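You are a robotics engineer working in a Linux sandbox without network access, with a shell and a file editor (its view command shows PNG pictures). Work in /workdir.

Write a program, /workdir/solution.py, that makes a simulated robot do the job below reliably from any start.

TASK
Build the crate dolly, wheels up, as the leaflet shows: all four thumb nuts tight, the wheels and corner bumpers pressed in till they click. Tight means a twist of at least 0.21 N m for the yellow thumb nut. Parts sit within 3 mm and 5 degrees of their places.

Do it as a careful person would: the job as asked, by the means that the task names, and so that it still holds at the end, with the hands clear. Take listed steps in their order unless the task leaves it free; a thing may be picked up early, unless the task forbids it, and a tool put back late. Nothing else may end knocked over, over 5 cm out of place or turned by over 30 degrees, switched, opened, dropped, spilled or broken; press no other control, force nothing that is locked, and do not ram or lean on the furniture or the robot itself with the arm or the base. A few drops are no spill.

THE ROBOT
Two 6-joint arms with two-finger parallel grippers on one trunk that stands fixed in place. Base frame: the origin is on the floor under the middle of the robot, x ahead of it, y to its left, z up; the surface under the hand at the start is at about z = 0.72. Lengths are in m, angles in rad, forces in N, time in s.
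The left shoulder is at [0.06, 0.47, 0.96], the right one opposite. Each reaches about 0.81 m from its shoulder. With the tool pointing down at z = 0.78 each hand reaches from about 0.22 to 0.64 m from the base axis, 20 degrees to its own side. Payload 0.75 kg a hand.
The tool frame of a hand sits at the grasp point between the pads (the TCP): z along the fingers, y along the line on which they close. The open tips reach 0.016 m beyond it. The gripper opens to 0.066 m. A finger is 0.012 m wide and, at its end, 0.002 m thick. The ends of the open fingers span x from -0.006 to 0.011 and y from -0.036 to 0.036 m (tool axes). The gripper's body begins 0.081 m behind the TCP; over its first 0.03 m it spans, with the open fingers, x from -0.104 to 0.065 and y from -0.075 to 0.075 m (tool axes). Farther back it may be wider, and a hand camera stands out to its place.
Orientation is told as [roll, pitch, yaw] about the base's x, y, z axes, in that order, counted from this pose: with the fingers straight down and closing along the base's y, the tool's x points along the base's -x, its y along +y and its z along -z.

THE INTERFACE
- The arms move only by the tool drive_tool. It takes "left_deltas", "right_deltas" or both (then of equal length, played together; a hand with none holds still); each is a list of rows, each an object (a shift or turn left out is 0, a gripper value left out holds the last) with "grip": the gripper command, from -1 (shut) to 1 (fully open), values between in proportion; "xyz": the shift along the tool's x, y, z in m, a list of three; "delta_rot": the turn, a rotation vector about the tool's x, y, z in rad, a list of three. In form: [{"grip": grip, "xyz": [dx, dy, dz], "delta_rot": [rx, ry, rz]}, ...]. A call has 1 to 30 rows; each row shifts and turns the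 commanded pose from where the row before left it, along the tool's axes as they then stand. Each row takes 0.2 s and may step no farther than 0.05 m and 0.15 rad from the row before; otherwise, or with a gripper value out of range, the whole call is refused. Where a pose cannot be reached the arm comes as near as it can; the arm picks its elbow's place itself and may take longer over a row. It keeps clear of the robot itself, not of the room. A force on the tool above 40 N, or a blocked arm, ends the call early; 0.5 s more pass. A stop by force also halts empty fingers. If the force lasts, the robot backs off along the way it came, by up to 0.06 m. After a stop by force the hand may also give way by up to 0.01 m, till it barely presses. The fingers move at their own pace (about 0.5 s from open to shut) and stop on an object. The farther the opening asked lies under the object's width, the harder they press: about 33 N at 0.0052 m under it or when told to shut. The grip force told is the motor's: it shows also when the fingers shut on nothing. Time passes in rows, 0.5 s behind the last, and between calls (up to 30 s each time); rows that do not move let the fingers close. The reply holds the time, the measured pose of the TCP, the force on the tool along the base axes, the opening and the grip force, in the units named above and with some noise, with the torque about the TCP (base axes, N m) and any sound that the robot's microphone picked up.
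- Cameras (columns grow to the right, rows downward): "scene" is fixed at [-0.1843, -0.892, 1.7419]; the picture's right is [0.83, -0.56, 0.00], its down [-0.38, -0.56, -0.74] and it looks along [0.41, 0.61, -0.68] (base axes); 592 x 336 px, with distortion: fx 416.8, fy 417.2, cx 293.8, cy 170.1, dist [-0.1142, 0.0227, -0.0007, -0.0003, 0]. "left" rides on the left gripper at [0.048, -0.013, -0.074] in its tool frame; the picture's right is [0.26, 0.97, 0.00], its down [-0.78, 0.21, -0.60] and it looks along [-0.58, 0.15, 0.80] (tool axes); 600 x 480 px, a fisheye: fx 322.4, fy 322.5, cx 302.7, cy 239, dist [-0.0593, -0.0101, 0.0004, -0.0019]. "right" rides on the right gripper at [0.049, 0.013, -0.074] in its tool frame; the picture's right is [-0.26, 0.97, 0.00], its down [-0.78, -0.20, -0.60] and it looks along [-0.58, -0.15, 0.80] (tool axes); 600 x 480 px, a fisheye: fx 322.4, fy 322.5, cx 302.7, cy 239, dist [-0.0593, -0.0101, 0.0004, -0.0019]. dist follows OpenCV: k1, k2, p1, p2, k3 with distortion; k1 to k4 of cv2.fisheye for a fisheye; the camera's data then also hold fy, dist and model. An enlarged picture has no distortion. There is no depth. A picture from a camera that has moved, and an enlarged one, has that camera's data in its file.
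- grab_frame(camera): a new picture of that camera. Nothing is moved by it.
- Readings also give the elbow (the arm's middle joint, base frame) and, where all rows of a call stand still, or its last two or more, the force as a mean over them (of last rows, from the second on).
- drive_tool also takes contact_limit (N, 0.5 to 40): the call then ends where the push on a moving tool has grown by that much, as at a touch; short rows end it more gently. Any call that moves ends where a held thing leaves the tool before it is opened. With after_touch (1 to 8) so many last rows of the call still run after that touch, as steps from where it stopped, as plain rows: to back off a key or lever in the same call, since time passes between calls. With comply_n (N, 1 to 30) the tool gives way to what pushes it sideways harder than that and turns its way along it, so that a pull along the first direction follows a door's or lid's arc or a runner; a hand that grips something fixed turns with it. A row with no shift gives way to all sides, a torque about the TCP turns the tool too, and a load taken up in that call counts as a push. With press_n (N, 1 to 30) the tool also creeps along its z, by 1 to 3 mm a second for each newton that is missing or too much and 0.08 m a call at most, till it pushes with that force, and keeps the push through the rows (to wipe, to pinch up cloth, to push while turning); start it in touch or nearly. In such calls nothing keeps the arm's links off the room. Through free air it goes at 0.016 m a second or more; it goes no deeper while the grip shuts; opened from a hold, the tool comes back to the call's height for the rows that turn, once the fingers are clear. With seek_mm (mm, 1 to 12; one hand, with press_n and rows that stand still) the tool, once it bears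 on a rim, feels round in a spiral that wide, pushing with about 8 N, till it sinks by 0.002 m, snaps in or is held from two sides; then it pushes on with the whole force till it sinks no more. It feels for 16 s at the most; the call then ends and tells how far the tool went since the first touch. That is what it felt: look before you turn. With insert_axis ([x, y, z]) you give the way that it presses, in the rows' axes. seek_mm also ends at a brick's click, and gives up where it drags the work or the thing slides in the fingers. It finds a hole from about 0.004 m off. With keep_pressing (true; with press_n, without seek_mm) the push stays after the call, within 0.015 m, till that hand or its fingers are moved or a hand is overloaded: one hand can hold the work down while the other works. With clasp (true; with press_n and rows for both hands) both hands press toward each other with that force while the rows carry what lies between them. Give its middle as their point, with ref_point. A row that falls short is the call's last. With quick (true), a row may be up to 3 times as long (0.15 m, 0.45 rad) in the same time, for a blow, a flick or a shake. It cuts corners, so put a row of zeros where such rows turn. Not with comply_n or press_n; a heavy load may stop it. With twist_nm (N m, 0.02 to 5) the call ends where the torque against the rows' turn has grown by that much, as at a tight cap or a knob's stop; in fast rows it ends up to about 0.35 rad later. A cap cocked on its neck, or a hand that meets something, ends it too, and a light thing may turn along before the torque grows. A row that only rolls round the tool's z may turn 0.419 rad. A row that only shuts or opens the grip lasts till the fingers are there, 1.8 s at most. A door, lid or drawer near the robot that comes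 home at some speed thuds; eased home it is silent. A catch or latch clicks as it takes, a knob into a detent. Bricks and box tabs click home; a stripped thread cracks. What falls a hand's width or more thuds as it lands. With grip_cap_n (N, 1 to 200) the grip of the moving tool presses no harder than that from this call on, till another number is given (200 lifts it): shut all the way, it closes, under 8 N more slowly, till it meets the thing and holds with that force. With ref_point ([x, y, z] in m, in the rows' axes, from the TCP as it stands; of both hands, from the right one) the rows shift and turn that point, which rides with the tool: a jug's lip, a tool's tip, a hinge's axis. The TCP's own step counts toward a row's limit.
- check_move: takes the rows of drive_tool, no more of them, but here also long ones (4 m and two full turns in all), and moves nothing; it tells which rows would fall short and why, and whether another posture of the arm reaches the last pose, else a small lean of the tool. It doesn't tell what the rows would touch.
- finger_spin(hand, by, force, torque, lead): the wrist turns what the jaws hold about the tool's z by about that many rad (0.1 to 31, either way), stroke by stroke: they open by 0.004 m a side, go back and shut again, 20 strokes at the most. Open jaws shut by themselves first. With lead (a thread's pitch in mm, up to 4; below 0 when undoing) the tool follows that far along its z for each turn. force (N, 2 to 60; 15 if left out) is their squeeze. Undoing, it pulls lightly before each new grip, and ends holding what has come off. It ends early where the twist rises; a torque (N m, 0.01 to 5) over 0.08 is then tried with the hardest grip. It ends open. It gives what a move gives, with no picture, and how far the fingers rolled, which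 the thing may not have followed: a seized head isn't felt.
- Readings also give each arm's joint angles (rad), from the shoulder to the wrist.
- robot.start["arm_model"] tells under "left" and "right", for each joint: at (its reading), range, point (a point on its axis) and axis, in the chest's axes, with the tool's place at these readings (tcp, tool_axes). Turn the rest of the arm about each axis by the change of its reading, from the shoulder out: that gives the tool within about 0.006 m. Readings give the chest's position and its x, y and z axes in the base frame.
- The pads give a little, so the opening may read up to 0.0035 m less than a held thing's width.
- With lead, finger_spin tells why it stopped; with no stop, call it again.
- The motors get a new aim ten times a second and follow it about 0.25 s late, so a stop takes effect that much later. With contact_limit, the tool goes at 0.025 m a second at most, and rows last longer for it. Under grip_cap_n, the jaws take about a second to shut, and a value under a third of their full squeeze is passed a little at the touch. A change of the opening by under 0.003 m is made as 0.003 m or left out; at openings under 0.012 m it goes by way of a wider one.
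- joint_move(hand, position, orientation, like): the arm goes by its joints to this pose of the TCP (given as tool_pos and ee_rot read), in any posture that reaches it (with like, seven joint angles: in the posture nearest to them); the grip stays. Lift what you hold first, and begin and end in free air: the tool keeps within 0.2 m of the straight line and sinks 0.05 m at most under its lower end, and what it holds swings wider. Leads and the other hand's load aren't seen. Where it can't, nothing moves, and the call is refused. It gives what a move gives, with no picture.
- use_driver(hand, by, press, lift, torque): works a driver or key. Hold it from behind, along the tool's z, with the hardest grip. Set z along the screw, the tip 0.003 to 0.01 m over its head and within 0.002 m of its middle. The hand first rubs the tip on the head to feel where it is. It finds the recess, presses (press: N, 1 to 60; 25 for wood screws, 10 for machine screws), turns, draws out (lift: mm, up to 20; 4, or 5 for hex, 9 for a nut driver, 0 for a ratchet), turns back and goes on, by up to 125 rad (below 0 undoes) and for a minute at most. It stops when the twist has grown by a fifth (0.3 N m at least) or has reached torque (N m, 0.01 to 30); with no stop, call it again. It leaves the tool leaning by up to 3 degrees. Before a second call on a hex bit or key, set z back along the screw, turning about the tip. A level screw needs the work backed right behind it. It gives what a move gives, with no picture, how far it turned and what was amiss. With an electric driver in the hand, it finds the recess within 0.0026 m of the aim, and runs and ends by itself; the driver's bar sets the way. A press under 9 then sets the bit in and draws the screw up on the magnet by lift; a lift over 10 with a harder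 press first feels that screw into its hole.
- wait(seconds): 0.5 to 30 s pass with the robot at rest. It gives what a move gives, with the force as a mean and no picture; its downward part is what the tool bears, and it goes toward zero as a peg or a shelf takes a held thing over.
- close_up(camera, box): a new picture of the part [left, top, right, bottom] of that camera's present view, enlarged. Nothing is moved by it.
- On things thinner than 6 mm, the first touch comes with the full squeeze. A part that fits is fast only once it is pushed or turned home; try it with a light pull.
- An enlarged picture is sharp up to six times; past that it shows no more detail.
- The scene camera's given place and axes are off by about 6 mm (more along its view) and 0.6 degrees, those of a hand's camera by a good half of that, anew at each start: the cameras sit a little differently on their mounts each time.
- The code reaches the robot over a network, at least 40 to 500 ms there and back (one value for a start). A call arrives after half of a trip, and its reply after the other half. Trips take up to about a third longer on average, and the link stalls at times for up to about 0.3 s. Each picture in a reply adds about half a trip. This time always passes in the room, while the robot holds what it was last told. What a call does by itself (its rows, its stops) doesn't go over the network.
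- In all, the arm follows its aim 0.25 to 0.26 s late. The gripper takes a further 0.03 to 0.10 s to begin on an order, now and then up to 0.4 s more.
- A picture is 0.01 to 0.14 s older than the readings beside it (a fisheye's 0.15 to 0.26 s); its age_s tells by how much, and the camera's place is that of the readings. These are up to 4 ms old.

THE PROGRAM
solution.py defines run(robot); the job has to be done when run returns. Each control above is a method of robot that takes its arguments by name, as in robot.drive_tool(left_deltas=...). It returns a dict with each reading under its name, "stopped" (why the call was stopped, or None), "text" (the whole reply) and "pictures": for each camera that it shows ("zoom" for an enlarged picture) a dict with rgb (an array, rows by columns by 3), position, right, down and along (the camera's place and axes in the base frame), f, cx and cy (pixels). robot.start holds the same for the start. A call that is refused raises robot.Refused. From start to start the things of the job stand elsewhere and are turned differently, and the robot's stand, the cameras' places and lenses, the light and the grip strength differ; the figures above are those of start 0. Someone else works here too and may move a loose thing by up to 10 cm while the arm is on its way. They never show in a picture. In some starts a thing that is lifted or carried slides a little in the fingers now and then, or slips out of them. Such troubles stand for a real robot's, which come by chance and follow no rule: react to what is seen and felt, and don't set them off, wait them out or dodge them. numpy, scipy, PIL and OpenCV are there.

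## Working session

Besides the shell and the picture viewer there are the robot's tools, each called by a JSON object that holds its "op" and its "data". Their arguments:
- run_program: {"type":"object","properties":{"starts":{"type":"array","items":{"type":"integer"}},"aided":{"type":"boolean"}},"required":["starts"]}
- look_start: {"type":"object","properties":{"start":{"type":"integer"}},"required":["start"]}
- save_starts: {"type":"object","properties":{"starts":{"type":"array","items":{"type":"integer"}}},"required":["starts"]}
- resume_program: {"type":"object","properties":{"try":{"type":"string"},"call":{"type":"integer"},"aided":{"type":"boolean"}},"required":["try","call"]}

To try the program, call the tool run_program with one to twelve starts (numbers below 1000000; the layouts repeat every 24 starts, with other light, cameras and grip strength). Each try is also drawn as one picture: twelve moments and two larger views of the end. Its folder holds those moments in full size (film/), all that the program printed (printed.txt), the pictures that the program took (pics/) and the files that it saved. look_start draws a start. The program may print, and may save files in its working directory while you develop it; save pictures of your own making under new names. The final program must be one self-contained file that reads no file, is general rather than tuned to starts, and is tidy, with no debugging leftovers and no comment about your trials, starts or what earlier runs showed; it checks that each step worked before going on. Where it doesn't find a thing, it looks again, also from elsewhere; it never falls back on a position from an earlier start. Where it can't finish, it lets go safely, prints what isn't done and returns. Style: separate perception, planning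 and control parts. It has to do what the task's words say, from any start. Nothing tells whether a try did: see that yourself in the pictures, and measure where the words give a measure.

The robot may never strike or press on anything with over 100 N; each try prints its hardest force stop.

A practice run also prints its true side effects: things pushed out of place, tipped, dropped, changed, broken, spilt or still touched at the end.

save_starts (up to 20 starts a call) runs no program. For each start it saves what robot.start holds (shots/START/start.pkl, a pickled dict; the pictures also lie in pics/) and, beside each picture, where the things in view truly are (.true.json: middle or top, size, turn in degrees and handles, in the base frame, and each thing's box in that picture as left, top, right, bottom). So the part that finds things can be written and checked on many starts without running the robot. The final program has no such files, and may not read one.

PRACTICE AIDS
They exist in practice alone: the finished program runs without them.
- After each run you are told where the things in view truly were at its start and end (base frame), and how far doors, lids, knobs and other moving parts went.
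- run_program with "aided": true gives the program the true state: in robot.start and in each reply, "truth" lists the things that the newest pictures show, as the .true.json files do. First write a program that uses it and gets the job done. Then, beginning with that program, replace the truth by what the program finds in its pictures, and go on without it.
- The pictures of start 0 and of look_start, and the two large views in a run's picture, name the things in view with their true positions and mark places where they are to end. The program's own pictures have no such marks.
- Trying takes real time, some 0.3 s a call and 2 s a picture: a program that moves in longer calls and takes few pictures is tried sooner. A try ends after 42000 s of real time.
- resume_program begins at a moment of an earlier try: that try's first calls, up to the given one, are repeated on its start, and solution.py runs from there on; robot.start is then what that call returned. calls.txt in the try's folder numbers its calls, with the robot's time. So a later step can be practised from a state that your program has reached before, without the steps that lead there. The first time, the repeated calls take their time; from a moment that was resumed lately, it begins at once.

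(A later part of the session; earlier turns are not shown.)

```bash
cd /workdir; cat src/p5_hand.py; cat src/p10_job.py
```

```text
from p0_base import *
from p2_kin import *
from p1b_kit import *
from p4_belief import *
# ======================================================================
# Control: the arms
# ======================================================================

SIDES = ("left", "right")
FULL_SQUEEZE = 200


class Trouble(Exception):
    """A step did not go as it should."""


class Stopped(Trouble):
    """The robot ended a move by itself."""


def read_pose(reply, side):
    axes = Rotation.from_euler("xyz", reply[side + "_ee_rot"]).as_matrix() @ DOWN
    return pose(reply[side + "_tool_pos"], axes)


class Hand:
    """One arm. Poses are true ones; the commands lead them by the joints' sag and friction."""

    SAG = np.array([[0, -2.5, 0, 0, 1.5, 0], [0, -28, -9, 0, 0, 0]]) * 1e-3
    BAND = np.array([[2, 1.5, 5.5, 2, 2, 1.5], [0, 16.5, 0, 0, 0, 0]]) * 1e-3
    MOST_TRIM = np.array([[35, 35, 35, 35, 35, 35], [3, 9, 4, 3, 3, 3]]) * 1e-3
    REVERSAL = 1.2e-3
    STRETCHING = unit(np.array([0.0, 1, -2, 0, 1, 0]))
    STIFFNESS = np.array([43, 265, 227, 10.4, 37, 10.4]) * 1.5

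    def __init__(self, rig, side):
        self.rig, self.side = rig, side
        self.chain = rig.belief.chains[side]
        self.command = read_pose(rig.robot.start, side)
        self.way = np.zeros(6)
        self.trim, self.drift = np.zeros((2, 6)), np.zeros(3)
        self.mount = self.given_mount = None
        self.load, self.held_width, self.parked = None, 0.0, False
        self.read(rig.robot.start)
        self.goal = self.q

    def read(self, reply):
        self.note(read_pose(reply, self.side))
        self.joints = reply[self.side + "_joint angles"]
        self.width = reply[self.side + "_width"]
        self.squeeze = reply[self.side + "_finger_force"]
        self.force = np.array(reply[self.side + "_contact_force"])
        self.torque = np.array(reply[self.side + "_torque"])

    def note(self, reading):
        self.q = self.chain.solve(reading)
        self.rig.belief.follow(self.side, self.q)

    @property
    def tool(self):
        return self.rig.belief.true_tool(self.side, self.q)

    @property
    def other(self):
        return next(hand for hand in self.rig.hands.values() if hand is not self)

    def reading_for(self, tool):
        return self.rig.belief.reading_for(self.side, tool)

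    def lead(self, q):
        loads = self.chain.loads(q)
        sag, band = self.SAG[0] + self.SAG[1] * loads, self.BAND[0] + self.BAND[1] * np.abs(loads)
        return sag + self.trim[0] + np.maximum(band + self.trim[1], 0) * self.way

    def aim(self, q):
        """The command that brings the joints from their last goal to these readings."""
        self.way = np.clip(self.way + (q - self.goal) / self.REVERSAL, -1, 1)
        self.goal = q
        return shifted(self.chain.forward(q + self.lead(q)), self.drift)

    def aims(self, tools, force=(0, 0, 0), point=(0, 0, 0)):
        """The commands for these poses, with the joints wound up to press with this force at a point of the tool."""
        commands = []
        for tool in tools:
            q = self.reading_for(tool)
            torques = self.chain.jacobian(q).T @ np.r_[force, np.cross(tool[:3, :3] @ point, force)]
            commands.append(self.aim(q + torques / self.STIFFNESS))
        return commands

    def relaxed(self):
        """The command under which the joints rest where they are, in the middle of their friction."""
        self.goal, self.way = self.q, np.zeros(6)
        return self.aim(self.q)

    def learn_lag(self):
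        """After a move through free air: lead further where the tool or a joint fell short, and start from here.

        A lack of stretch counts less for the joints, as a small one takes large turns.
        """
        short = self.goal - self.q
        self.drift += 0.1 * np.clip(self.chain.jacobian(self.q)[:3] @ short, -6 * MM, 6 * MM)
        short = np.clip(short - 0.5 * self.STRETCHING * (self.STRETCHING @ short), -0.02, 0.02)
        self.trim = np.clip(self.trim + [0.3 * short, 0.15 * short * self.way], -self.MOST_TRIM, self.MOST_TRIM)
        self.goal = self.q

    def restart(self):
        """Tell the robot to stay as it is: after a stop or a shortfall it has changed its command."""
        self.drift *= 0
        command = self.relaxed()
        angles = Rotation.from_matrix(command[:3, :3] @ DOWN).as_euler("xyz")
        try:
            self.rig.read(self.rig.robot.joint_move(hand=self.side, position=command[:3, 3].tolist(),
                                                    orientation=angles.tolist(), like=list(self.joints)))
        except self.rig.robot.Refused:
            note("RESTART REFUSED")  #D
            command = self.chain.forward(self.q)
        self.command, self.goal = command, self.q

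    def follow(self, tools, still=1, free=True, force=(0, 0, 0), point=(0, 0, 0), quick=False):
        self.rig.drive({self: self.aims(tools, force, point)}, still, quick=quick)
        if free:
            self.learn_lag()

    def seek(self, way):
        """Let the robot feel for the hole that the load has missed."""
        try:
            self.rig.send({self: [{}] * 3}, press_n=8, seek_mm=3, insert_axis=(way @ self.tool[:3, :3]).tolist())
        except Stopped:
            self.check_load()
        else:
            self.restart()

    def holds_load(self):
        return self.squeeze > 6 and self.width > self.held_width - 4 * MM

    def check_load(self):
        if not self.holds_load():
            raise Trouble(f"the {self.load.kind} has left the hand")

    def move(self, tool, step=0.02, turn_step=0.1, **options):
        start = self.rig.belief.true_tool(self.side, self.goal)
        self.follow(line(start, tool, step, turn_step), **options)

    def miss(self, tool, point=(0, 0, 0)):
        """The twist from where the tool is to this pose, taken at a point that rides with the tool."""
        return twist_between(self.tool @ pose(point), tool @ pose(point))

    def settle(self, tool, within=0.7 * MM, turn_within=0.012, tries=5, point=(0, 0, 0), weights=(1, 1, 1)):
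        """Correct the pose in free air till it is near enough; after a jump past it there are a few more tries."""
        far_off, miss = 0, self.miss(tool, point)
        for left in range(tries, -4, -1):
            before, miss = miss, self.miss(tool, point)
            excess = np.linalg.norm(miss[:3] * weights) - within
            if excess < 0 and np.linalg.norm(miss[3:]) < turn_within:
                return
            far_off = (far_off + 1) * (np.linalg.norm(miss[:3]) > 5 * MM + within and miss[:3] @ before[:3] > 0)
            if far_off == 5 or far_off >= 3 and self.force @ unit(miss[:3]) < -7:
                self.trim *= 0
                self.restart()
                raise Trouble("something is in the way of the hand")
            jumped = excess > 1.2 * MM and distance(before[:3], miss[:3]) > 2 * MM
            if left <= -3 * jumped:
                return
            self.follow([tool])

    def grip(self, width, squeeze=FULL_SQUEEZE):
        if width == 0 or abs(width - self.width) > 2 * MM:
            self.rig.drive({self: []}, 0, width, squeeze)

    def release(self, width):
        """Stop pushing and twisting, then open the jaws."""
        self.rig.drive({self: [self.relaxed()]}, 1, width)


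class Rig:
    """The robot with both arms."""

    ROWS = 30

    def __init__(self, robot):
        self.robot = robot
        chest = np.array(robot.start["chest position"])
        self.belief = Belief({side: Chain(chest + robot.start["arm_model"][side]["point"][1]) for side in SIDES})
        self.hands = {side: Hand(self, side) for side in SIDES}
        self.clicked = False

    def read(self, reply):
        for hand in self.hands.values():
            hand.read(reply)
        heard = str(reply.get("heard"))
        self.clicked = (self.clicked or "snap" in heard or "click" in heard) and "pop" not in heard

    def heard_click(self):
        """Whether a part has clicked home since this was last asked, and has not popped out again."""
        clicked, self.clicked = self.clicked, False
        return clicked

    def send(self, rows, **options):
        try:
            reply = self.robot.drive_tool(**{hand.side + "_deltas": steps for hand, steps in rows.items()}, **options)
        except self.robot.Refused as refusal:
            for hand in rows:
                hand.restart()
            raise Trouble(f"the move was refused: {refusal}")
        self.read(reply)
        if reply["stopped"] or "out of reach" in reply["text"]:
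            note("STOP", [line for line in reply["text"].split("\n") if "out of reach" in line or line.startswith("stopped")])  #D
            fell_short = max(np.abs(hand.goal - hand.q).max() for hand in rows) > 0.08
            for hand in rows:
                hand.restart()
            if reply["stopped"] or fell_short:
                raise Stopped((reply["stopped"] or "the arm cannot go there").split(";")[0])

    def drive(self, commands, still=1, width=None, squeeze=FULL_SQUEEZE, quick=False):
        """Take the hands through lists of commanded poses of equal length, rest, and then set the jaws."""
        rows = {hand: [] for hand in commands}
        for targets in zip(*commands.values()):
            count = max(len(line(hand.command, target, 0.045, 0.44 if quick else 0.14))
                        for hand, target in zip(commands, targets))
            for hand, target in zip(commands, targets):
                start = hand.command
                for k in range(count):
                    after = blend(start, target, (k + 1) / count)
                    step = inverse(hand.command) @ after
                    rows[hand].append({"xyz": step[:3, 3].tolist(), "delta_rot": turn_vector(step).tolist()})
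                    hand.command = after
        last = [{}] * still + ([] if width is None else [{"grip": float(min(2 * width / FULL_WIDTH - 1, 1))}])
        rows = {hand: steps + last for hand, steps in rows.items()}
        options = {"grip_cap_n": squeeze} if width == 0 else {}
        for first in range(0, len(next(iter(rows.values()))), self.ROWS):
            self.send({hand: steps[first:first + self.ROWS] for hand, steps in rows.items()}, quick=quick, **options)
from p9_work import *
from devlog import checkpoint  #D
from contextlib import suppress
# ======================================================================
# The job
# ======================================================================

class Scout(Skill):
    """Looks over the table from above."""

    PLACES = [(0.02, 0.12), (None, 0.10), (None, 0.30), (None, 0.50),
              (0.04, 0.50), (0.02, 0.30), (0.17, 0.30), (0.18, 0.50)]
    STANCES = [(0.22, 0.0), (0.19, 0.9), (0.26, -0.9), (0.2, 2.2)]
    MOST_LOOKS = 40

    def points(self, side):
        """Points to look at on one side: over the mat, beside it, and along the table's front."""
        x, y = self.world.mat[:2, 3]
        sign = 1 if side == "left" else -1
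        return [np.array([TABLE_LOW[0] + 0.1 if ahead is None else x + ahead, y + sign * aside, MAT_TOP])
                for ahead, aside in self.PLACES]

    def view(self, point, kinds=KINDS[1:], thorough=False, away=0.24, swing=0.0):
        """Scan the table round a point with a hand that can see there; gives the places worth a closer look."""
        point = np.r_[point[:2], max(MAT_TOP, self.world.ground(point))]
        nearer = self.rig.hands["left" if point[1] > self.world.mat[1, 3] else "right"]
        for hand in (nearer, nearer.other):
            tool = viewpoint(hand, point, away, swing)
            if tool is not None:
                hand.grip(FULL_WIDTH)
                lack = 14 * MM - Relief(self.world).gaps(tool, hand_points(hand), Relief.WIDE)
                self.mover.travel(hand, within_reach(hand.chain, shifted(tool, max(lack, 0) * EZ)))
                return self.sight.scan(self.sight.look(hand), kinds, point if thorough else None)
        return []

    def survey(self):
        for side in ("right", "left"):
            for point in self.points(side):
                with suppress(Trouble):
                    self.view(point)

    def search(self, kind, attempt):
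        """Look for a missing part, outwards from where one was seen last, and at each attempt from another side."""
        on_deck = [self.world.deck[:3, 3] + (0.06 * sx, 0.1 * sy, 0) for sx, sy in CORNERS]
        points = self.points("left") + self.points("right") + on_deck
        if kind in self.world.last_seen:
            points.insert(0, self.world.last_seen[kind])
        missing, seen = self.world.missing(kind), []
        while points and self.world.missing(kind) >= missing:
            seen.append(points.pop(0))
            with suppress(Trouble):
                for hint in self.view(seen[-1], [kind], True, *self.STANCES[attempt % len(self.STANCES)]):
                    planned = np.array(seen + points)[:, :2]
                    if len(planned) < self.MOST_LOOKS and np.linalg.norm(planned - hint[:2], axis=1).min() > 0.04:
                        note("  hint", hint * 1000)  #D
                        points.append(hint)
            points.sort(key=lambda point: distance(point[:2], seen[0][:2]) + 0.7 * distance(point[:2], seen[-1][:2]))
        return self.world.missing(kind) < missing

    def find_deck(self):
        """Look for the deck from above: near where it was, and then wherever its colour shows."""
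        views = [self.sight.grab("scene")]
        self.world.deck_found = True
        for side, hand in self.rig.hands.items():
            self.mover.travel(hand, viewpoint(hand, self.points(side)[0], 0.3))
            views.append(self.sight.take(hand))
            self.sight.anchor(views[-1], "mat")
            if self.sight.regain_deck(views[-1], self.world.deck):
                return
        deck = find_deck(views)
        resting = self.world.mat @ resting_deck((inverse(self.world.mat) @ deck)[:2, 3])
        guess = twisted(resting, np.r_[0, 0, 0, 0, 0, turn_vector(deck @ inverse(resting))[2]])
        if not self.sight.regain_deck(views[-1], guess):
            raise Trouble("the deck does not show")


class Job:
    MOST_STEPS, MOST_TROUBLES, MOST_IMPASSES = 200, 40, 7

    def __init__(self, robot):
        self.rig = Rig(robot)
        self.world = World(self.rig.belief)
        self.sight = Sight(self.rig, self.world)
        self.mover = Mover(self.rig, self.world)
        self.planner = Planner(self.rig.hands, self.world)
        self.scout, self.carrying, self.nudging, self.screwing, self.pressing, self.shifting = (
            skill(self.rig, self.world, self.sight, self.mover)
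            for skill in (Scout, Carrying, Nudging, Screwing, Pressing, Shifting))
        self.searches, self.troubles, self.unloadings = Counter(), [], 0

    def begin(self):
        self.sight.place_deck_and_mat(self.rig.robot.start["pictures"])
        for hand in self.rig.hands.values():
            hand.restart()
        self.scout.survey()

    def build(self):
        for _ in range(self.MOST_STEPS):
            if not self.world.stages() or len(self.troubles) >= self.MOST_TROUBLES:
                return
            checkpoint(self)  #D
            step = None
            try:
                if self.tidy_up() or self.find_missing():
                    continue
                step, self.unloadings = self.planner.next_step(self.world.stages()), 0
                note("STEP", describe(step))  #D
                if step:
                    self.planner.nudges += isinstance(step, Nudge)
                    self.skill_for(step).run(step)
                    self.planner.impasses *= not getattr(step, "seat", None)
                elif self.planner.impasses < self.MOST_IMPASSES:
                    self.reconsider()
                else:
                    return
            except (Trouble, ValueError) as trouble:
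                note("TROUBLE", trouble, "" if isinstance(trouble, Trouble) else __import__("traceback").format_exc())  #D
                self.troubles.append(str(trouble))
                if step:
                    self.planner.blame(step)

    def skill_for(self, step):
        if isinstance(step, Fasten):
            return self.screwing if step.seat.kind == "nut" else self.pressing
        return {Carry: self.carrying, Nudge: self.nudging, Shift: self.shifting}[type(step)]

    def reconsider(self):
        """With no step in sight: look anew, in turn at the parts that are needed and at the whole table."""
        self.planner.relent()
        if self.planner.impasses % 2:
            for part in self.world.loose():
                part.score *= 0.8
            for part in self.world.loose(self.world.stages()[0][0].kind):
                self.scout.view(self.world.frame(part)[:3, 3], [part.kind], True, 0.2)
        else:
            for part in self.world.loose():
                self.world.forget(part)
            self.searches.clear()
            self.scout.survey()

    def tidy_up(self):
        """Deal with what a failed step has left: a lost load, a lost deck, a load that is still held."""
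        for hand in self.rig.hands.values():
            if hand.load and not hand.holds_load():
                self.world.lose(hand.load)
                hand.load = None
                return True
        if not self.world.deck_found:
            self.scout.find_deck()
            return True
        for hand in self.rig.hands.values():
            if hand.load:
                self.unload(hand)
                return True
        return False

    def unload(self, hand):
        """Put the load down at a free spot; failing that twice, just where it is."""
        self.unloadings += 1
        step = self.planner.spot_for_load(hand) if self.unloadings < 3 else None
        if step:
            self.carrying.put_down(hand, step.spot)
        else:
            self.carrying.abandon(hand)

    def find_missing(self):
        """Look for parts that are not accounted for; for those of later steps only once."""
        needed = self.world.stages()[0][0].kind
        for kind in KINDS:
            if self.world.missing(kind) > 0 and self.searches[kind] < (4 if kind == needed else 1):
                note("SEARCH", kind, self.searches[kind])  #D
                self.searches[kind] += 1
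                if self.scout.search(kind, self.searches[kind] - 1):
                    self.searches[kind] = 0
                return True
        return False

    def finish(self):
        """Let go of what is still held, and take the hands clear."""
        for hand in self.rig.hands.values():
            with suppress(Trouble):
                if hand.load:
                    self.carrying.abandon(hand)
                self.mover.park(hand)

    def report(self):
        undone = [str(seat) for seat in self.world.seats if not seat.done]
        print("Not done: " + ", ".join(undone) if undone else "The dolly is built.")
        for seat in self.world.seats:
            if seat.done and seat.kind == "nut":
                print(f"The {seat} was tightened with {max(seat.part.twists):.2f} N m.")
            if seat.silent_presses >= Pressing.MOST_PRESSES:
                print(f"The {seat} was pressed with full force, but not heard to click.")
        for trouble, count in Counter(self.troubles).items():
            print(f"Setback ({count} x): {trouble}.")


def describe(step):  #D
    if isinstance(step, Carry):  #D
        return "carry %s %s %s grip %d cost %.1f to %s" % (step.hand.side, step.part.kind, step.part.local[:3, 3] * 1000, GRIPS[step.part.kind].index(step.grip), step.cost, step.seat.name if step.seat else (step.spot.carrier, step.spot.local[:3, 3] * 1000))  #D
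    return "fasten %s %s %s cost %.1f" % (step.hand.side, step.seat.kind, step.seat.name, step.cost) if isinstance(step, Fasten) else str(step)  #D


def run(robot):
    cv2.setNumThreads(1)
    job = Job(robot)
    try:
        job.begin()
        job.build()
    finally:
        job.finish()
        job.report()
```

```bash
cd /workdir; cat src/p9_work.py | head -420
```

```text
from p6_sight import *
from p8_plan import *
from contextlib import contextmanager, suppress
# ======================================================================
# Control: the skills
# ======================================================================

class Mover:
    """Takes the hands through free air, one at a time while the other waits at its side."""

    def __init__(self, rig, world):
        self.rig, self.world = rig, world

    def parking(self, hand):
        return tool_pose(0, 0, (0.3, math.copysign(0.5, hand.chain.shoulder[1]), 0.94))

    def park(self, hand):
        if not hand.parked:
            self.go(hand, self.parking(hand))
            hand.parked = True

    def go(self, hand, goal):
        relief, hand.parked = Relief(self.world), False
        tools = route(hand, hand.tool, goal, relief)
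        if not tools:
            legs = route(hand, hand.tool, self.parking(hand), relief), route(hand, self.parking(hand), goal, relief)
            if not all(legs):
                raise Trouble("there is no free way for the hand")
            tools = legs[0] + legs[1]
        hand.trim *= 0.5
        hand.follow(tools, still=2)
        if np.linalg.norm(hand.miss(goal)[:3]) > 14 * MM:
            note("LARGE MISS", hand.miss(goal) * 1000)  #D
            hand.restart()
        note("go", hand.side, len(tools), goal[:3, 3] * 1000, "lean %.0f" % (angle_between(goal[:3, 2], -EZ) / DEG), "q", hand.q * 10, "miss", hand.miss(goal) * 1000)  #D

    def travel(self, hand, goal):
        self.park(hand.other)
        self.go(hand, goal)

    def hover(self, hand, goal):
        """Travel to a pose from which the hand is to go down."""
        goal = within_reach(hand.chain, goal)
        self.travel(hand, goal)
        hand.settle(goal, within=3.5 * MM, turn_within=0.04, tries=3)

    def rise(self, hand, height):
        hand.move(within_reach(hand.chain, shifted(hand.tool, height * EZ)), step=0.008, free=False)


class Skill:
    PEG_WIDTH, PEG_OPENING = 11.4 * MM, 30 * MM

    def __init__(self, rig, world, sight, mover):
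        self.rig, self.world, self.sight, self.mover = rig, world, sight, mover

    def touched_deck(self, hard=False):
        """The deck lies loose: it may have slid a little, or rocked on the blocks."""
        self.rig.belief.loosen("deck", spreads(2, 0.4, 0.008, 0.012) if hard else spreads(0.7, 0.1, 0.002, 0.004))

    def verify(self, hand, seat, rise):
        """The pose on the deck of the seat's part, which must show there at about this height."""
        try:
            view = self.sight.look_at_deck(hand)
            frame, support = self.sight.refit(view, seat.part, spreads(1, 2, 0.015, 0.015),
                                              self.world.deck @ shifted(seat.local, rise * EZ))
            local = inverse(self.world.deck) @ frame
            note("  verify", seat.kind, seat.name, np.array(seat.misfit(local)) * 1000)  #D
            if support < Sight.GONE or not seat.holds(local):
                raise Trouble(f"the {seat} is not on its seat")
        except Trouble:
            self.world.lose(seat.part)
            raise
        return local

    def reach_peg(self, hand, pitch):
        """Bring the open jaws round the near peg on the hand's side."""
        def goal(rise):
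            return self.world.deck @ shifted(peg_hold(hand, pitch), rise * EZ)

        hand.grip(self.PEG_OPENING)
        self.mover.go(hand, within_reach(hand.chain, goal(HOVER)))
        self.sight.look_at_deck(hand)
        hand.move(goal(16 * MM), step=0.008)
        self.sight.look_at_deck(hand)
        hand.settle(goal(14 * MM), within=1.2 * MM, tries=3)
        hand.move(goal(0), step=0.004)
        hand.settle(goal(0), within=1 * MM, tries=2)

    def holds_peg(self, hand):
        return abs(hand.width - self.PEG_WIDTH) < 3 * MM


class Carrying(Skill):
    """Picks a part up and puts it on a seat or down at a spot."""

    ENTRIES = {"brace": STUD_HEIGHT, "fork": STUD_HEIGHT - BRACE_THICKNESS, "wheel": 34 * MM, "bumper": PEG_HEIGHT,
               "nut": STUD_HEIGHT - BRACE_THICKNESS - PLATE_THICKNESS}
    TRIES = {"brace": (8, 0.7), "fork": (8, 0.6), "nut": (12, 0.4), "wheel": (4, 0.7), "bumper": (4, 0.7)}
    TAIL_HOLE = np.array([0, STUD - PIN, 0])
    BRACE_FALL, LAG = 4.5 * MM, 3.5 * MM

    def run(self, step):
        self.pick(step.hand, step.part, step.grip, step.turn)
        if step.seat:
            self.insert(step.hand, step.seat)
        else:
            self.put_down(step.hand, step.spot)

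    def softness(self, part):
        """The squeeze under which a part keeps its shape, and how far it gives under the full one."""
        return (13, 4 * MM) if part.kind == "bumper" else (FULL_SQUEEZE, 0.0)

    def pick(self, hand, part, grip, turn):
        def goal(rise=0.0):
            return shifted(self.world.frame(part) @ PICK_TURNS[part.kind][turn] @ grip.tool, rise * EZ)

        def find(within):
            if not self.sight.locate(self.sight.look(hand), part, within):
                self.world.miss(part)
                raise Trouble(f"the {part.kind} is no longer there")
            if pose_costs(hand, part.kind, goal()[None], grip.fingers, relief, slack=4 * MM)[0] == np.inf:
                raise Trouble(f"the {part.kind} lies otherwise than it seemed")

        relief, skewed = Relief(self.world, [part]), turn >= len(SYMMETRIES[part.kind])
        hand.grip(grip.opening + 8 * MM * skewed)
        self.mover.hover(hand, goal(HOVER))
        find(4)
        hand.move(goal(16 * MM), step=0.01)
        find(1.5)
        hand.settle(goal(12 * MM), within=1.2 * MM, weights=(1, 1, 0.4), tries=3)
        hand.move(goal(), step=0.004)
        hand.settle(goal(), within=1 * MM, tries=2)
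        note("  at grip", hand.miss(goal()) * 1000)  #D
        squeeze, give = self.softness(part)
        hand.grip(0, squeeze)
        note("  gripped", hand.width * 1000, hand.squeeze)  #D
        if not -4 * MM - give < hand.width - grip.width < (6 if skewed else 1.5) * MM:
            part.score, part.tumbled = 0.8 * part.score, True
            if hand.width < 1 * MM or part.score < 0.5 * LOOKS[part.kind].shown:
                self.world.miss(part)
            self.let_go(hand, grip.opening)
            raise Trouble(f"the fingers did not close on the {part.kind}")
        self.world.put(part, (hand.tool if skewed else goal()) @ inverse(grip.tool), hand.side)
        part.local[:3, 3] -= EY * carry(part.local, MIDDLES[part.kind] * (0, 0, 1))[1]
        hand.load, hand.held_width, part.width = part, min(hand.width, grip.width - give), grip.width
        self.mover.rise(hand, 30 * MM)

    def let_go(self, hand, opening):
        """Open the jaws, no further than there is room for them, and rise."""
        height = 52 * MM if hand.load and hand.load.kind == "wheel" else 35 * MM
        hand.release(opening)
        hand.load = None
        if hand.width < opening - 4 * MM:
            note("  WEDGED", hand.width * 1000)  #D
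            hand.release(hand.width + 0.3 * MM)
        self.mover.rise(hand, height)

    def turned_for(self, hand, place):
        """Of the poses of the load that look the same at this seat or spot, that which suits the hand best."""
        part = hand.load
        costs = place_costs(hand, part.kind, self.world, place, Relief(self.world),
                            [Grip(inverse(part.local), part.width)], slack=4 * MM)[0]
        if costs.min() == np.inf:
            raise Trouble(f"the {part.kind} cannot be put there as it is held")
        return place.local @ SYMMETRIES[part.kind][costs.argmin()]

    def check_hold(self, hand, goal, within):
        """Look at the load and the deck, and make sure that the load can go on as it is now held."""
        part, held = hand.load, hand.load.local
        view = self.sight.look_at_deck(hand)
        hand.check_load()
        if not self.sight.locate_load(view, within):
            raise Trouble(f"the {part.kind} does not show in the hand")
        if np.linalg.norm(twist_between(held, part.local)[3:]) > 0.15:
            note("  SWUNG", twist_between(held, part.local) * 1000)  #D
            self.mover.rise(hand, 18 * MM)
        fingers = finger_points(hand.width)
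        if pose_costs(hand, part.kind, goal(0)[None], fingers, Relief(self.world), slack=5 * MM)[0] == np.inf:
            raise Trouble(f"the {part.kind} has slid too far in the hand")

    def approach(self, hand, place):
        """Bring the load over a seat or a spot; gives the tool's pose for any height over that."""
        local = self.turned_for(hand, place)

        def goal(rise):
            return self.world.carrier_frame(place.carrier) @ shifted(local, rise * EZ) @ inverse(hand.load.local)

        self.mover.hover(hand, goal(HOVER))
        return goal

    def insert(self, hand, seat):
        """Try round the seat in a growing spiral, and against the drift that the misses show.

        A fork is aimed a little short, as a tail that catches swings up between the pads and slides outwards.
        """
        def aimed(rise):
            return shifted(goal(rise), self.world.deck[:3, :3] @ (offset - drift))

        part, self.rig.clicked = hand.load, False
        entry, rest = self.ENTRIES[seat.kind], UNFASTENED[seat.kind] * (seat.kind == "nut")
        tries, spacing = self.TRIES[seat.kind]
        drift = -0.4 * MM * seat.local[:3, 1] * (seat.kind == "fork")
        goal = self.approach(hand, seat)
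        self.check_hold(hand, goal, 3)
        for attempt in range(tries):
            offset = spacing * MM * math.sqrt(attempt) * about_z(2.4 * attempt)[:, 0]
            hand.move(aimed(entry + 5 * MM), step=0.006, free=not attempt)
            self.check_hold(hand, goal, 1.5 if attempt else 0.8)
            if not self.line_up(hand, aimed, seat):
                continue
            if self.enter(hand, aimed, seat, rest):
                break
            note("  MISS", attempt, "offset", offset * 1000, "drift", drift * 1000, "landing", self.landing(part, seat) * 1000)  #D
            drift = np.clip(drift + 0.4 * (self.landing(part, seat) - offset) * (1, 1, 0), -1.5 * MM, 1.5 * MM)
        else:
            raise Trouble(f"the {seat} does not go on")
        self.world.seat(part, seat, rest)
        self.let_go(hand, part.width + 13 * MM)
        seat.done |= seat.kind in PRESS_OPENINGS and self.rig.heard_click()
        self.touched_deck(hard=seat.kind in PRESS_OPENINGS)
        self.verify(hand, seat, rest)

    def on_deck(self, part):
        return inverse(self.world.deck) @ self.world.frame(part)

    def landing(self, part, seat):
        """On the deck: how far the hole that goes on first is from its place."""
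        hole = self.TAIL_HOLE * (seat.kind == "fork")
        return carry(self.on_deck(part), hole) - carry(seat.local, hole)

    def line_up(self, hand, goal, seat):
        """Settle just over the seat; tells whether the load is near enough to go down."""
        tool = goal(self.ENTRIES[seat.kind] + 2.3 * MM)
        point = carry(hand.load.local, self.TAIL_HOLE * (seat.kind == "fork"))
        hand.settle(tool, within=0.6 * MM, turn_within=0.01, weights=(1, 1, 0.3), tries=6, point=point)
        note("  lined up", hand.miss(tool, point) * 1000)  #D
        return np.linalg.norm(hand.miss(tool, point)[:2]) < 2 * MM

    def is_down(self, part, seat):
        """Whether the load is at its rest, or will sink to it when let go."""
        falls = (0, self.BRACE_FALL * (seat.kind == "brace"))
        return (seat.kind in PRESS_OPENINGS and self.rig.clicked
                or any(seat.holds(shifted(self.on_deck(part), -fall * EZ), 1.8) for fall in falls))

    def enter(self, hand, goal, seat, rest):
        """Go down from just over the seat; tells whether the load got there."""
        height = self.ENTRIES[seat.kind]
        if seat.kind == "fork":
            if not self.hook_tail(hand, goal, seat):
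                return False
            height -= 5 * MM
        self.lower(hand, goal, seat, height - 5.5 * MM, rest)
        try:
            self.check_hold(hand, goal, 1.5)
        except Trouble:
            if not self.is_down(hand.load, seat):
                raise
        note("  down", np.array(seat.misfit(self.on_deck(hand.load))) * 1000, hand.force)  #D
        return self.is_down(hand.load, seat)

    def hook_tail(self, hand, goal, seat):
        """Sway the hole in a fork's tail down over its stud; tells whether it went on."""
        frame, entry = self.world.deck @ seat.local, self.ENTRIES["fork"]
        depths = np.arange(-1, 7.1, 0.5)
        sways = np.interp(depths, (2, 3, 4.5, 6, 7), (0, 1.3, -1.3, 1.3, 0)) * MM / (PIN - STUD)
        hand.follow([twisted(goal(entry - depth * MM), np.r_[0, 0, 0, sway * frame[:3, 2]], frame[:3, 3])
                     for depth, sway in zip(depths, sways)], free=False)
        self.touched_deck()
        self.check_hold(hand, goal, 1.6)
        landing = self.landing(hand.load, seat)
        note("  hooked", landing * 1000, np.array(seat.misfit(self.on_deck(hand.load))) * 1000, hand.force)  #D
        return landing[2] < entry - 2.2 * MM and math.hypot(*landing[:2]) < 3 * MM

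    def lower(self, hand, goal, seat, first, rest):
        """Go down in stages as far as the load follows; for a wheel or a bumper that does not, feel for the way in."""
        def lag(rise):
            return self.on_deck(hand.load)[2, 3] - seat.local[2, 3] - rise

        last = rest - 3 * MM
        for rise in np.linspace(first, last, math.ceil((first - last) / (8 * MM)) + 1):
            if lag(rise) > 0:
                hand.move(goal(rise), step=0.002, free=False)
            note("  lower", rise * 1000, "lag", lag(rise) * 1000, hand.force)  #D
            if seat.kind in PRESS_OPENINGS and lag(max(rise, rest)) > self.LAG and not self.is_down(hand.load, seat):
                self.feel_for_hole(hand)
                note("  SEEK", lag(rise) * 1000, (self.on_deck(hand.load) - seat.local)[:2, 3] * 1000, hand.force)  #D
                if lag(max(rise, rest)) < self.LAG:
                    dragged = self.landing(hand.load, seat) * (1, 1, 0)
                    self.rig.belief.frames["deck"] = self.world.deck @ pose(0.7 * dragged)
                if self.is_down(hand.load, seat):
                    break
            if lag(max(rise, rest)) > self.LAG:
                break
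        self.touched_deck()

    def feel_for_hole(self, hand):
        """For this even a soft load is held hard, or it would swing between the pads."""
        squeeze, give = self.softness(hand.load)
        if give:
            hand.grip(0)
        hand.seek(-self.world.deck[:3, 2])
        self.touched_deck(hard=True)
        if give:
            hand.grip(0, squeeze)

    def put_down(self, hand, spot):
        part = hand.load
        goal = self.approach(hand, spot)
        view = self.sight.look_at_deck(hand) if spot.carrier == "deck" else self.sight.look(hand)
        hand.check_load()
        self.sight.locate_load(view, 3)
        if strain(hand.chain, goal(0), 5 * MM) == np.inf:
            raise Trouble(f"the {part.kind} has slid too far in the hand")
        hand.move(goal(10 * MM), step=0.008)
        hand.settle(goal(8 * MM), within=1.2 * MM, weights=(1, 1, 0.4), tries=3)
        hand.move(goal(-2 * MM), step=0.003, free=False)
        self.world.put(part, self.world.frame(part), spot.carrier)
        part.regrips += 1
        self.let_go(hand, part.width + 13 * MM)
        if not self.sight.locate(self.sight.look(hand), part, 3):
            self.world.lose(part)

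    def abandon(self, hand):
        """Lower the load, turned as it is, at the lowest place nearby, and let go."""
        part, relief = hand.load, Relief(self.world)
        points = hand_points(hand)
        shifts = table_grid(0.02, (-0.1, -0.1), (0.11, 0.11)).reshape(-1, 3) * (1, 1, 0)
        tools = np.array([shifted(hand.tool, shift) for shift in shifts])
        tools[:, 2, 3] -= relief.gaps(tools, points, Relief.ROOMY)
        fitting = np.isfinite(strain(hand.chain, tools, 6 * MM)) & self.world.over_mat(tools[:, :3, 3], -0.03)
        tool = tools[np.argmin(tools[:, 2, 3] + 0.1 * np.linalg.norm(shifts, axis=1) + ~fitting)]
        with suppress(Trouble):
            self.mover.travel(hand, within_reach(hand.chain, shifted(tool, 25 * MM * EZ)))
        with suppress(Trouble):
            hand.move(shifted(hand.tool, -relief.gaps(hand.tool, points, Relief.TIGHT) * EZ), step=0.005, free=False)
        self.world.lose(part)
        self.let_go(hand, part.width + 13 * MM)


class Nudging(Skill):
    """Pushes a part that cannot be gripped as it lies, with the shut fingers."""

    def run(self, step):
        hand, part = step.hand, step.part
        hand.grip(FULL_WIDTH)
        self.mover.hover(hand, shifted(self.world.frame(part) @ step.start, HOVER * EZ))
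        if not self.sight.locate(self.sight.look(hand), part, 4):
            self.world.miss(part)
            raise Trouble(f"the {part.kind} is no longer there")
        try:
            self.push(hand, self.world.frame(part) @ step.start, self.world.frame(part) @ step.end)
        finally:
            self.world.lose(part)

    def push(self, hand, start, end):
        hand.grip(0)
        hand.move(shifted(start, 15 * MM * EZ), step=0.008)
        hand.settle(shifted(start, 12 * MM * EZ), within=1.5 * MM, tries=3)
        hand.move(start, step=0.004)
        hand.move(end, step=0.003, free=False)
        self.touched_deck(hard=True)
        self.mover.rise(hand, 50 * MM)


class Screwing(Skill):
    """Runs a nut down with the wrist, stroke by stroke, till the wrist feels it grow tight."""

    PITCH, WIDTH, OPENING, UNSURE = 1.25 * MM, 28.5 * MM, 42 * MM, 2.2 * MM
    ROLL, LONG_STEP, SHORT_STEP = 2.7, 0.3, 0.08
    SEATED = 0.2
    TIGHT = {1: 0.48, 2: 0.41, 4: 0.36, 7: 0.31}
    steadied, roll = False, 0.0

    def run(self, step):
        hand, seat = step.hand, step.seat
        hand.grip(self.OPENING)
        self.mover.hover(hand, self.tool(hand, seat, -self.ROLL, HOVER))
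        with self.steadying(hand.other, step.peg_pitch):
            self.run_home(hand, seat)

    @contextmanager
    def steadying(self, helper, pitch):
        """Meanwhile the other hand keeps the deck from turning, if it can get at a peg."""
        self.steadied = False
        if pitch is not None:
            self.reach_peg(helper, pitch)
            helper.grip(0)
            self.steadied = self.holds_peg(helper)
            note("  steadied", helper.width * 1000, helper.force)  #D
            self.touched_deck()
        try:
            yield
        finally:
            if pitch is not None:
                note("  helper", helper.width * 1000, helper.force, helper.miss(self.world.deck @ peg_hold(helper, pitch)) * 1000)  #D
                helper.release(self.PEG_OPENING)
                self.mover.rise(helper, 35 * MM)
                self.touched_deck()

    def run_home(self, hand, seat):
        self.measure(hand, seat)
        hand.move(self.tool(hand, seat, -self.ROLL, 14 * MM), step=0.01)
        height, stalls = self.measure(hand, seat), 0
        hand.settle(self.tool(hand, seat, -self.ROLL, 12 * MM), within=1.5 * MM, weights=(1, 1, 0.4), tries=3)
        hand.move(self.tool(hand, seat, -self.ROLL), step=0.004)
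        while stalls < 3 and not self.stroke(hand, seat, height):
            if strain(hand.chain, self.tool(hand, seat, 0.0), 1 * MM) == np.inf:
                self.mover.rise(hand, 35 * MM)
                raise Trouble("the deck has crept out of reach")
            hand.settle(self.tool(hand, seat, self.roll), within=2.5 * MM, turn_within=0.2, tries=2)
            hand.follow(self.turning(hand, seat, self.roll, -self.ROLL), quick=True)
            before, height = height, self.measure(hand, seat)
            stalls += before - height < 0.25 * self.PITCH
        self.mover.rise(hand, 35 * MM)
        seat.leeway += 0.5 * MM
        if stalls == 3 or self.measure(hand, seat) > 1.8 * MM + seat.leeway:
            seat.part.twists = []
            raise Trouble(f"the {seat} does not run home")
        seat.done = True
```

```bash
cd /workdir; sed -n 421,700p src/p9_work.py
```

```text
    def measure(self, hand, seat):
        """How far the nut still is above its seat."""
        local = self.verify(hand, seat, seat.misfit(seat.part.local)[1])
        seat.part.local = shifted(seat.local, max(0, seat.misfit(local)[1]) * EZ)
        return seat.misfit(local)[1]

    def tool(self, hand, seat, roll, rise=0.0):
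        """The tool round the nut, with the last joint at this angle."""
        frame = self.world.deck @ shifted(seat.part.local, rise * EZ)
        return frame @ spinning_pose((hand.chain.solve(frame @ spinning_pose(0))[5] - roll) / DEG)

    def turning(self, hand, seat, start, end, sink=0.0):
        shares = np.linspace(0, 1, math.ceil(abs(end - start) / 0.4) + 1)[1:]
        return [self.tool(hand, seat, start + share * (end - start), -sink * share) for share in shares]

    def holds_nut(self, hand, seat):
        miss = hand.miss(self.tool(hand, seat, self.roll))
        return abs(hand.width - self.WIDTH) < 1.7 * MM and np.linalg.norm(miss[:3]) < 5 * MM

    def stroke(self, hand, seat, height):
        """Grip the nut and turn it, at one go as far as it is sure to run free; tells whether it is tight."""
        free = np.clip((height - self.UNSURE) / self.PITCH * 2 * math.pi - self.ROLL, -self.ROLL, self.ROLL)
        hand.settle(self.tool(hand, seat, -self.ROLL), within=0.9 * MM, turn_within=0.015, tries=3)
        hand.grip(0)
        note("  on nut", hand.width * 1000, hand.miss(self.tool(hand, seat, -self.ROLL)) * 1000)  #D
        self.roll = -self.ROLL
        try:
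            if not self.holds_nut(hand, seat):
                note("  BAD GRIP")  #D
                return False
            if free > -self.ROLL:
                hand.follow(self.turning(hand, seat, -self.ROLL, free, 1 * MM), free=False, force=-2 * EZ, quick=True)
                note("  free", free, hand.miss(self.tool(hand, seat, free)) * 1000, hand.force, -hand.torque[2] * -1)  #D
            self.roll = free
            return self.tighten(hand, seat)
        finally:
            hand.release(self.OPENING)
            self.touched_deck(hard=free < self.ROLL and not self.steadied)

    def tighten(self, hand, seat):
        """Turn on by feel till the stroke ends or the pads slip; tells whether the nut is tight.

        The hand bears down on a deck that is not held.
        """
        twists, deck, turned = seat.part.twists, self.world.deck, 0.0
        step, width = self.SHORT_STEP, hand.width
        while self.roll < self.ROLL:
            self.roll = min(self.roll + step, self.ROLL)
            weight = 4 if self.steadied else 10 + 8 * ramp(turned, 0.01, 0.05)
            hand.follow([self.tool(hand, seat, self.roll, -1 * MM)], free=False, force=-weight * EZ)
            twists.append(-hand.torque @ hand.tool[:3, 2])
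            note("  turn %.2f lag %.0f twist %.2f" % (self.roll, (hand.goal - hand.q)[5] * 1000, twists[-1]), hand.force, hand.width * 1000, hand.miss(self.tool(hand, seat, self.roll))[:3] * 1000)  #D
            if twists[-1] > self.SEATED and not self.steadied:
                self.touched_deck()
                self.rig.belief.loosen_about("deck", self.world.frame(seat.part)[:3, 3], 0.3 * step)
                self.sight.look_at_deck(hand)
                turned = -twist_between(deck, self.world.deck)[5]
                note("  turned", turned * 1000)  #D
            if self.is_tight(twists, turned):
                return True
            if hand.width < width - 1.3 * MM:
                note("  SLIPPED")  #D
                return False
            step = self.SHORT_STEP if max(twists[-2:]) > self.SEATED else self.LONG_STEP
        return False

    def is_tight(self, twists, turned):
        """By the hardest twists felt, or by the deck's going round with the nut."""
        return (any(np.greater(twists, twist).sum() >= count for count, twist in self.TIGHT.items())
                or turned > 0.06 and max(twists) > 0.39 - 0.7 * turned)


class Pressing(Skill):
    """Presses a wheel or a bumper home with the fingertips till it clicks."""

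    FORCES = (10, 17, 23, 28, 32, 36)
    MOST_FORCE, MOST_PRESSES = 33, 3

    def run(self, step):
        hand, seat = step.hand, step.seat

        def goal(rise):
            return self.world.deck @ pose(seat.local[:3, 3] + rise * EZ) @ step.tool

        hand.grip(PRESS_OPENINGS[seat.kind])
        self.mover.hover(hand, goal(20 * MM))
        rise = seat.misfit(self.verify(hand, seat, 0.0))[1]
        hand.settle(goal(max(5 * MM, rise + 2 * MM)), within=1 * MM, weights=(1, 1, 0.4), tries=4)
        clicked_before = self.rig.heard_click()
        hand.move(goal(0), step=0.003, free=False)
        for force in self.FORCES:
            hand.follow([goal(0)], free=False, force=-force * self.world.deck[:3, 2], point=(TIP_MIDDLE, 0, TIP))
            note("  press", force, hand.force, hand.torque, "miss", hand.miss(goal(0), (TIP_MIDDLE, 0, TIP)) * 1000, int(self.rig.clicked))  #D
            if self.rig.clicked or hand.force[2] > self.MOST_FORCE:
                break
        try:
            hand.move(goal(0), step=0.01, free=False)
            self.mover.rise(hand, 25 * MM)
        finally:
            seat.done = self.rig.heard_click() or clicked_before
            self.touched_deck(hard=True)
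        if not seat.done:
            seat.silent_presses += 1
            seat.done = seat.silent_presses >= self.MOST_PRESSES
            raise Trouble(f"the {seat} has not clicked")


class Shifting(Skill):
    """Moves the deck with both hands by its near pegs, with that edge raised over the blocks."""

    TILT, ASKEW = 0.11, 2.2 * MM

    def run(self, step):
        """The move that takes the deck home is made anew if it leaves a corner out of place."""
        pegs = np.array([(sx * PEG_X, sy * PEG_Y, 0) for sx, sy in CORNERS])
        for _ in range(3):
            self.shift(step)
            misses = carry(self.world.deck, pegs) - carry(self.world.mat @ DECK_HOME, pegs)
            if step.station != HOME or np.linalg.norm(misses[:, :2], axis=1).max() < self.ASKEW:
                return

    def shift(self, step):
        world, hands = self.world, list(self.rig.hands.values())
        for hand in hands:
            self.mover.park(hand)
        for hand in hands:
            self.reach_peg(hand, step.pitch)
        self.rig.drive({hand: [] for hand in hands}, 0, 0)
        note("  pegs", [hand.width * 1000 for hand in hands])  #D
        holds = {hand: inverse(world.deck) @ hand.tool for hand in hands}
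        start = self.station(holds)
        try:
            if not all(map(self.holds_peg, hands)):
                raise Trouble("the fingers did not close on the pegs")
            self.lead(holds, lifted_deck(start, self.TILT), 0.004)
            self.lead(holds, lifted_deck(step.station, self.TILT), 0.006)
            self.lead(holds, lifted_deck(2 * np.array(step.station) - self.station(holds), self.TILT), 0.002)
        finally:
            self.set_down(holds)

    def station(self, holds):
        """Where the deck is on the mat, by the hands that hold it."""
        decks = [inverse(self.world.mat) @ hand.tool @ inverse(hold) for hand, hold in holds.items()]
        return np.mean(decks, axis=0)[:2, 3]

    def lead(self, holds, local, step):
        frames = line(self.world.deck, self.world.mat @ local, step, 0.012)
        self.rig.belief.frames["deck"] = frames[-1]
        self.rig.drive({hand: hand.aims([frame @ hold for frame in frames]) for hand, hold in holds.items()})
        note("  lead", self.station(holds) * 1000, [(hand.miss(frames[-1] @ hold) * 1000, hand.force) for hand, hold in holds.items()])  #D

    def set_down(self, holds):
        bearers = {hand: hold for hand, hold in holds.items() if self.holds_peg(hand)}
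        station = self.station(bearers or holds)
        resting = resting_deck(station)
        if bearers:
            self.lead(bearers, twisted(resting, np.r_[0, 0, -1 * MM, 0, 0, 0]), 0.004)
        self.rig.drive({hand: [hand.relaxed()] for hand in holds}, 1, self.PEG_OPENING)
        self.rig.belief.place("deck", self.world.mat @ resting, spreads(3, 1, 0.012, 0.01))
        for hand in holds:
            self.mover.rise(hand, 50 * MM)
        for hand in holds:
            self.sight.look_at_deck(hand)
        note("  deck at", twist_between(resting, inverse(self.world.mat) @ self.world.deck) * 1000, "from", station * 1000)  #D
```

View /workdir/runs/035_start144/film.png

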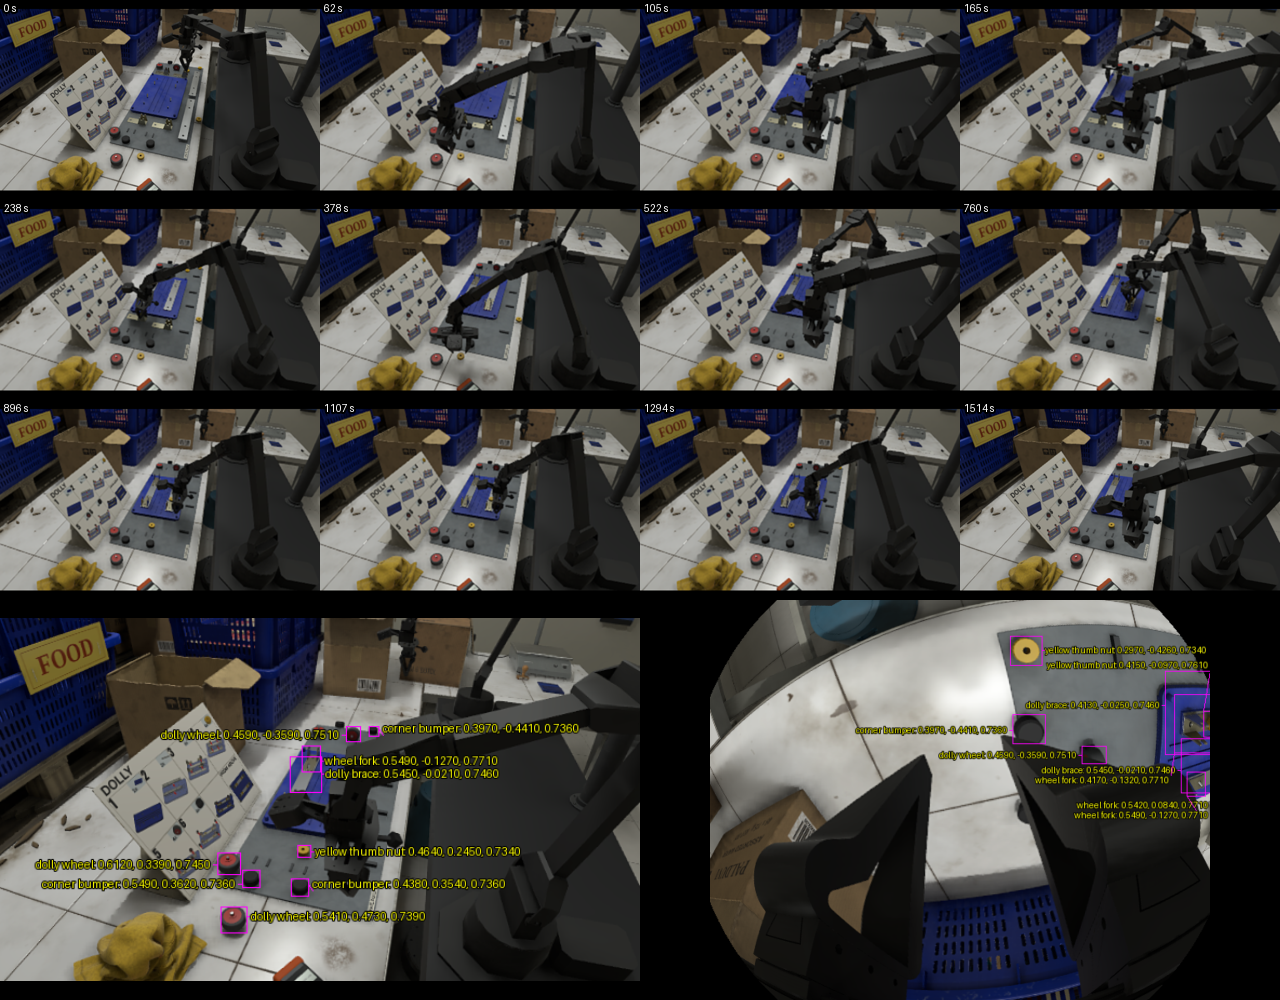

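```bash
cd /workdir; wc runs/035_start144/calls.txt; head -c 1500 runs/035_start144/calls.txt; echo; grep -n -i "stop" runs/035_start144/calls.txt | head -20; cat tmp/mont.py
```

```text
  927  3708 21467 runs/035_start144/calls.txt
1 1.1 s joint_move
2 2.0 s joint_move
3 6.5 s drive_tool
4 8.8 s drive_tool
5 8.9 s grab_frame
6 12.6 s drive_tool
7 12.7 s grab_frame
8 16.5 s drive_tool
9 16.6 s grab_frame
10 20.7 s drive_tool
11 20.8 s grab_frame
12 24.4 s drive_tool
13 24.6 s grab_frame
14 28.1 s drive_tool
15 28.3 s grab_frame
16 32.9 s drive_tool
17 33.0 s grab_frame
18 36.8 s drive_tool
19 37.0 s grab_frame
20 41.1 s drive_tool
21 45.4 s drive_tool
22 45.6 s grab_frame
23 49.6 s drive_tool
24 49.7 s grab_frame
25 53.7 s drive_tool
26 53.9 s grab_frame
27 58.5 s drive_tool
28 58.6 s grab_frame
29 62.1 s drive_tool
30 62.2 s grab_frame
31 66.5 s drive_tool
32 66.7 s grab_frame
33 71.1 s drive_tool
34 71.2 s grab_frame
35 75.5 s drive_tool
36 75.7 s grab_frame
37 77.3 s drive_tool
38 81.0 s drive_tool
39 86.9 s drive_tool
40 87.0 s grab_frame
41 89.1 s drive_tool
42 89.3 s grab_frame
43 91.0 s drive_tool
44 92.6 s drive_tool
45 93.7 s drive_tool
46 95.3 s drive_tool
47 98.9 s drive_tool
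48 99.9 s drive_tool
49 100.0 s grab_frame
50 102.0 s drive_tool
51 102.2 s grab_frame
52 103.7 s drive_tool
53 104.8 s drive_tool
54 105.8 s drive_tool
55 107.5 s drive_tool
56 107.7 s grab_frame
57 109.4 s drive_tool
58 109.5 s grab_frame
59 111.2 s drive_tool
60 112.2 s drive_tool
61 113.3 s drive_tool
62 114.3 s drive_tool
63 115.3 s drive_tool
64 116.4 s drive_tool
65 118.0 s drive_tool
66 119.7 s drive_tool
67 121.4 s drive_tool
68 123.0 s drive_tool
69 123.1 s grab_frame
70 125.1 s drive_tool
71 127.0 s drive_tool

import sys,cv2,glob,numpy as np,os
def montage(fs,out,cols=4,size=400,labels=None):
    ims=[]
    for k,f in enumerate(fs):
        i=cv2.imread(f) if isinstance(f,str) else f
        s=size/max(i.shape[:2]); i=cv2.resize(i,None,fx=s,fy=s,interpolation=cv2.INTER_AREA if s<1 else cv2.INTER_CUBIC)
        o=np.zeros((size,size,3),np.uint8); o[:i.shape[0],:i.shape[1]]=i[:size,:size]
        lab=labels[k] if labels else (os.path.basename(f)[:-4] if isinstance(f,str) else str(k))
        cv2.putText(o,lab,(3,14),0,0.5,(0,255,0),1); ims.append(o)
    while len(ims)%cols: ims.append(np.zeros_like(ims[0]))
    cv2.imwrite(out,np.vstack([np.hstack(ims[i:i+cols]) for i in range(0,len(ims),cols)]))
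if __name__=='__main__':
    run=glob.glob(f'/workdir/runs/{sys.argv[1]}*')[0]
    ns=[]
    for a in sys.argv[4:]:
        ns+= list(range(int(a.split('-')[0]),int(a.split('-')[1])+1)) if '-' in a else [int(a)]
    fs=[f for n in ns for f in sorted(glob.glob(f'{run}/pics/{n:03d}_*.png'))]
    montage(fs,'/workdir/tmp/a.png',int(sys.argv[2]),int(sys.argv[3]))
```

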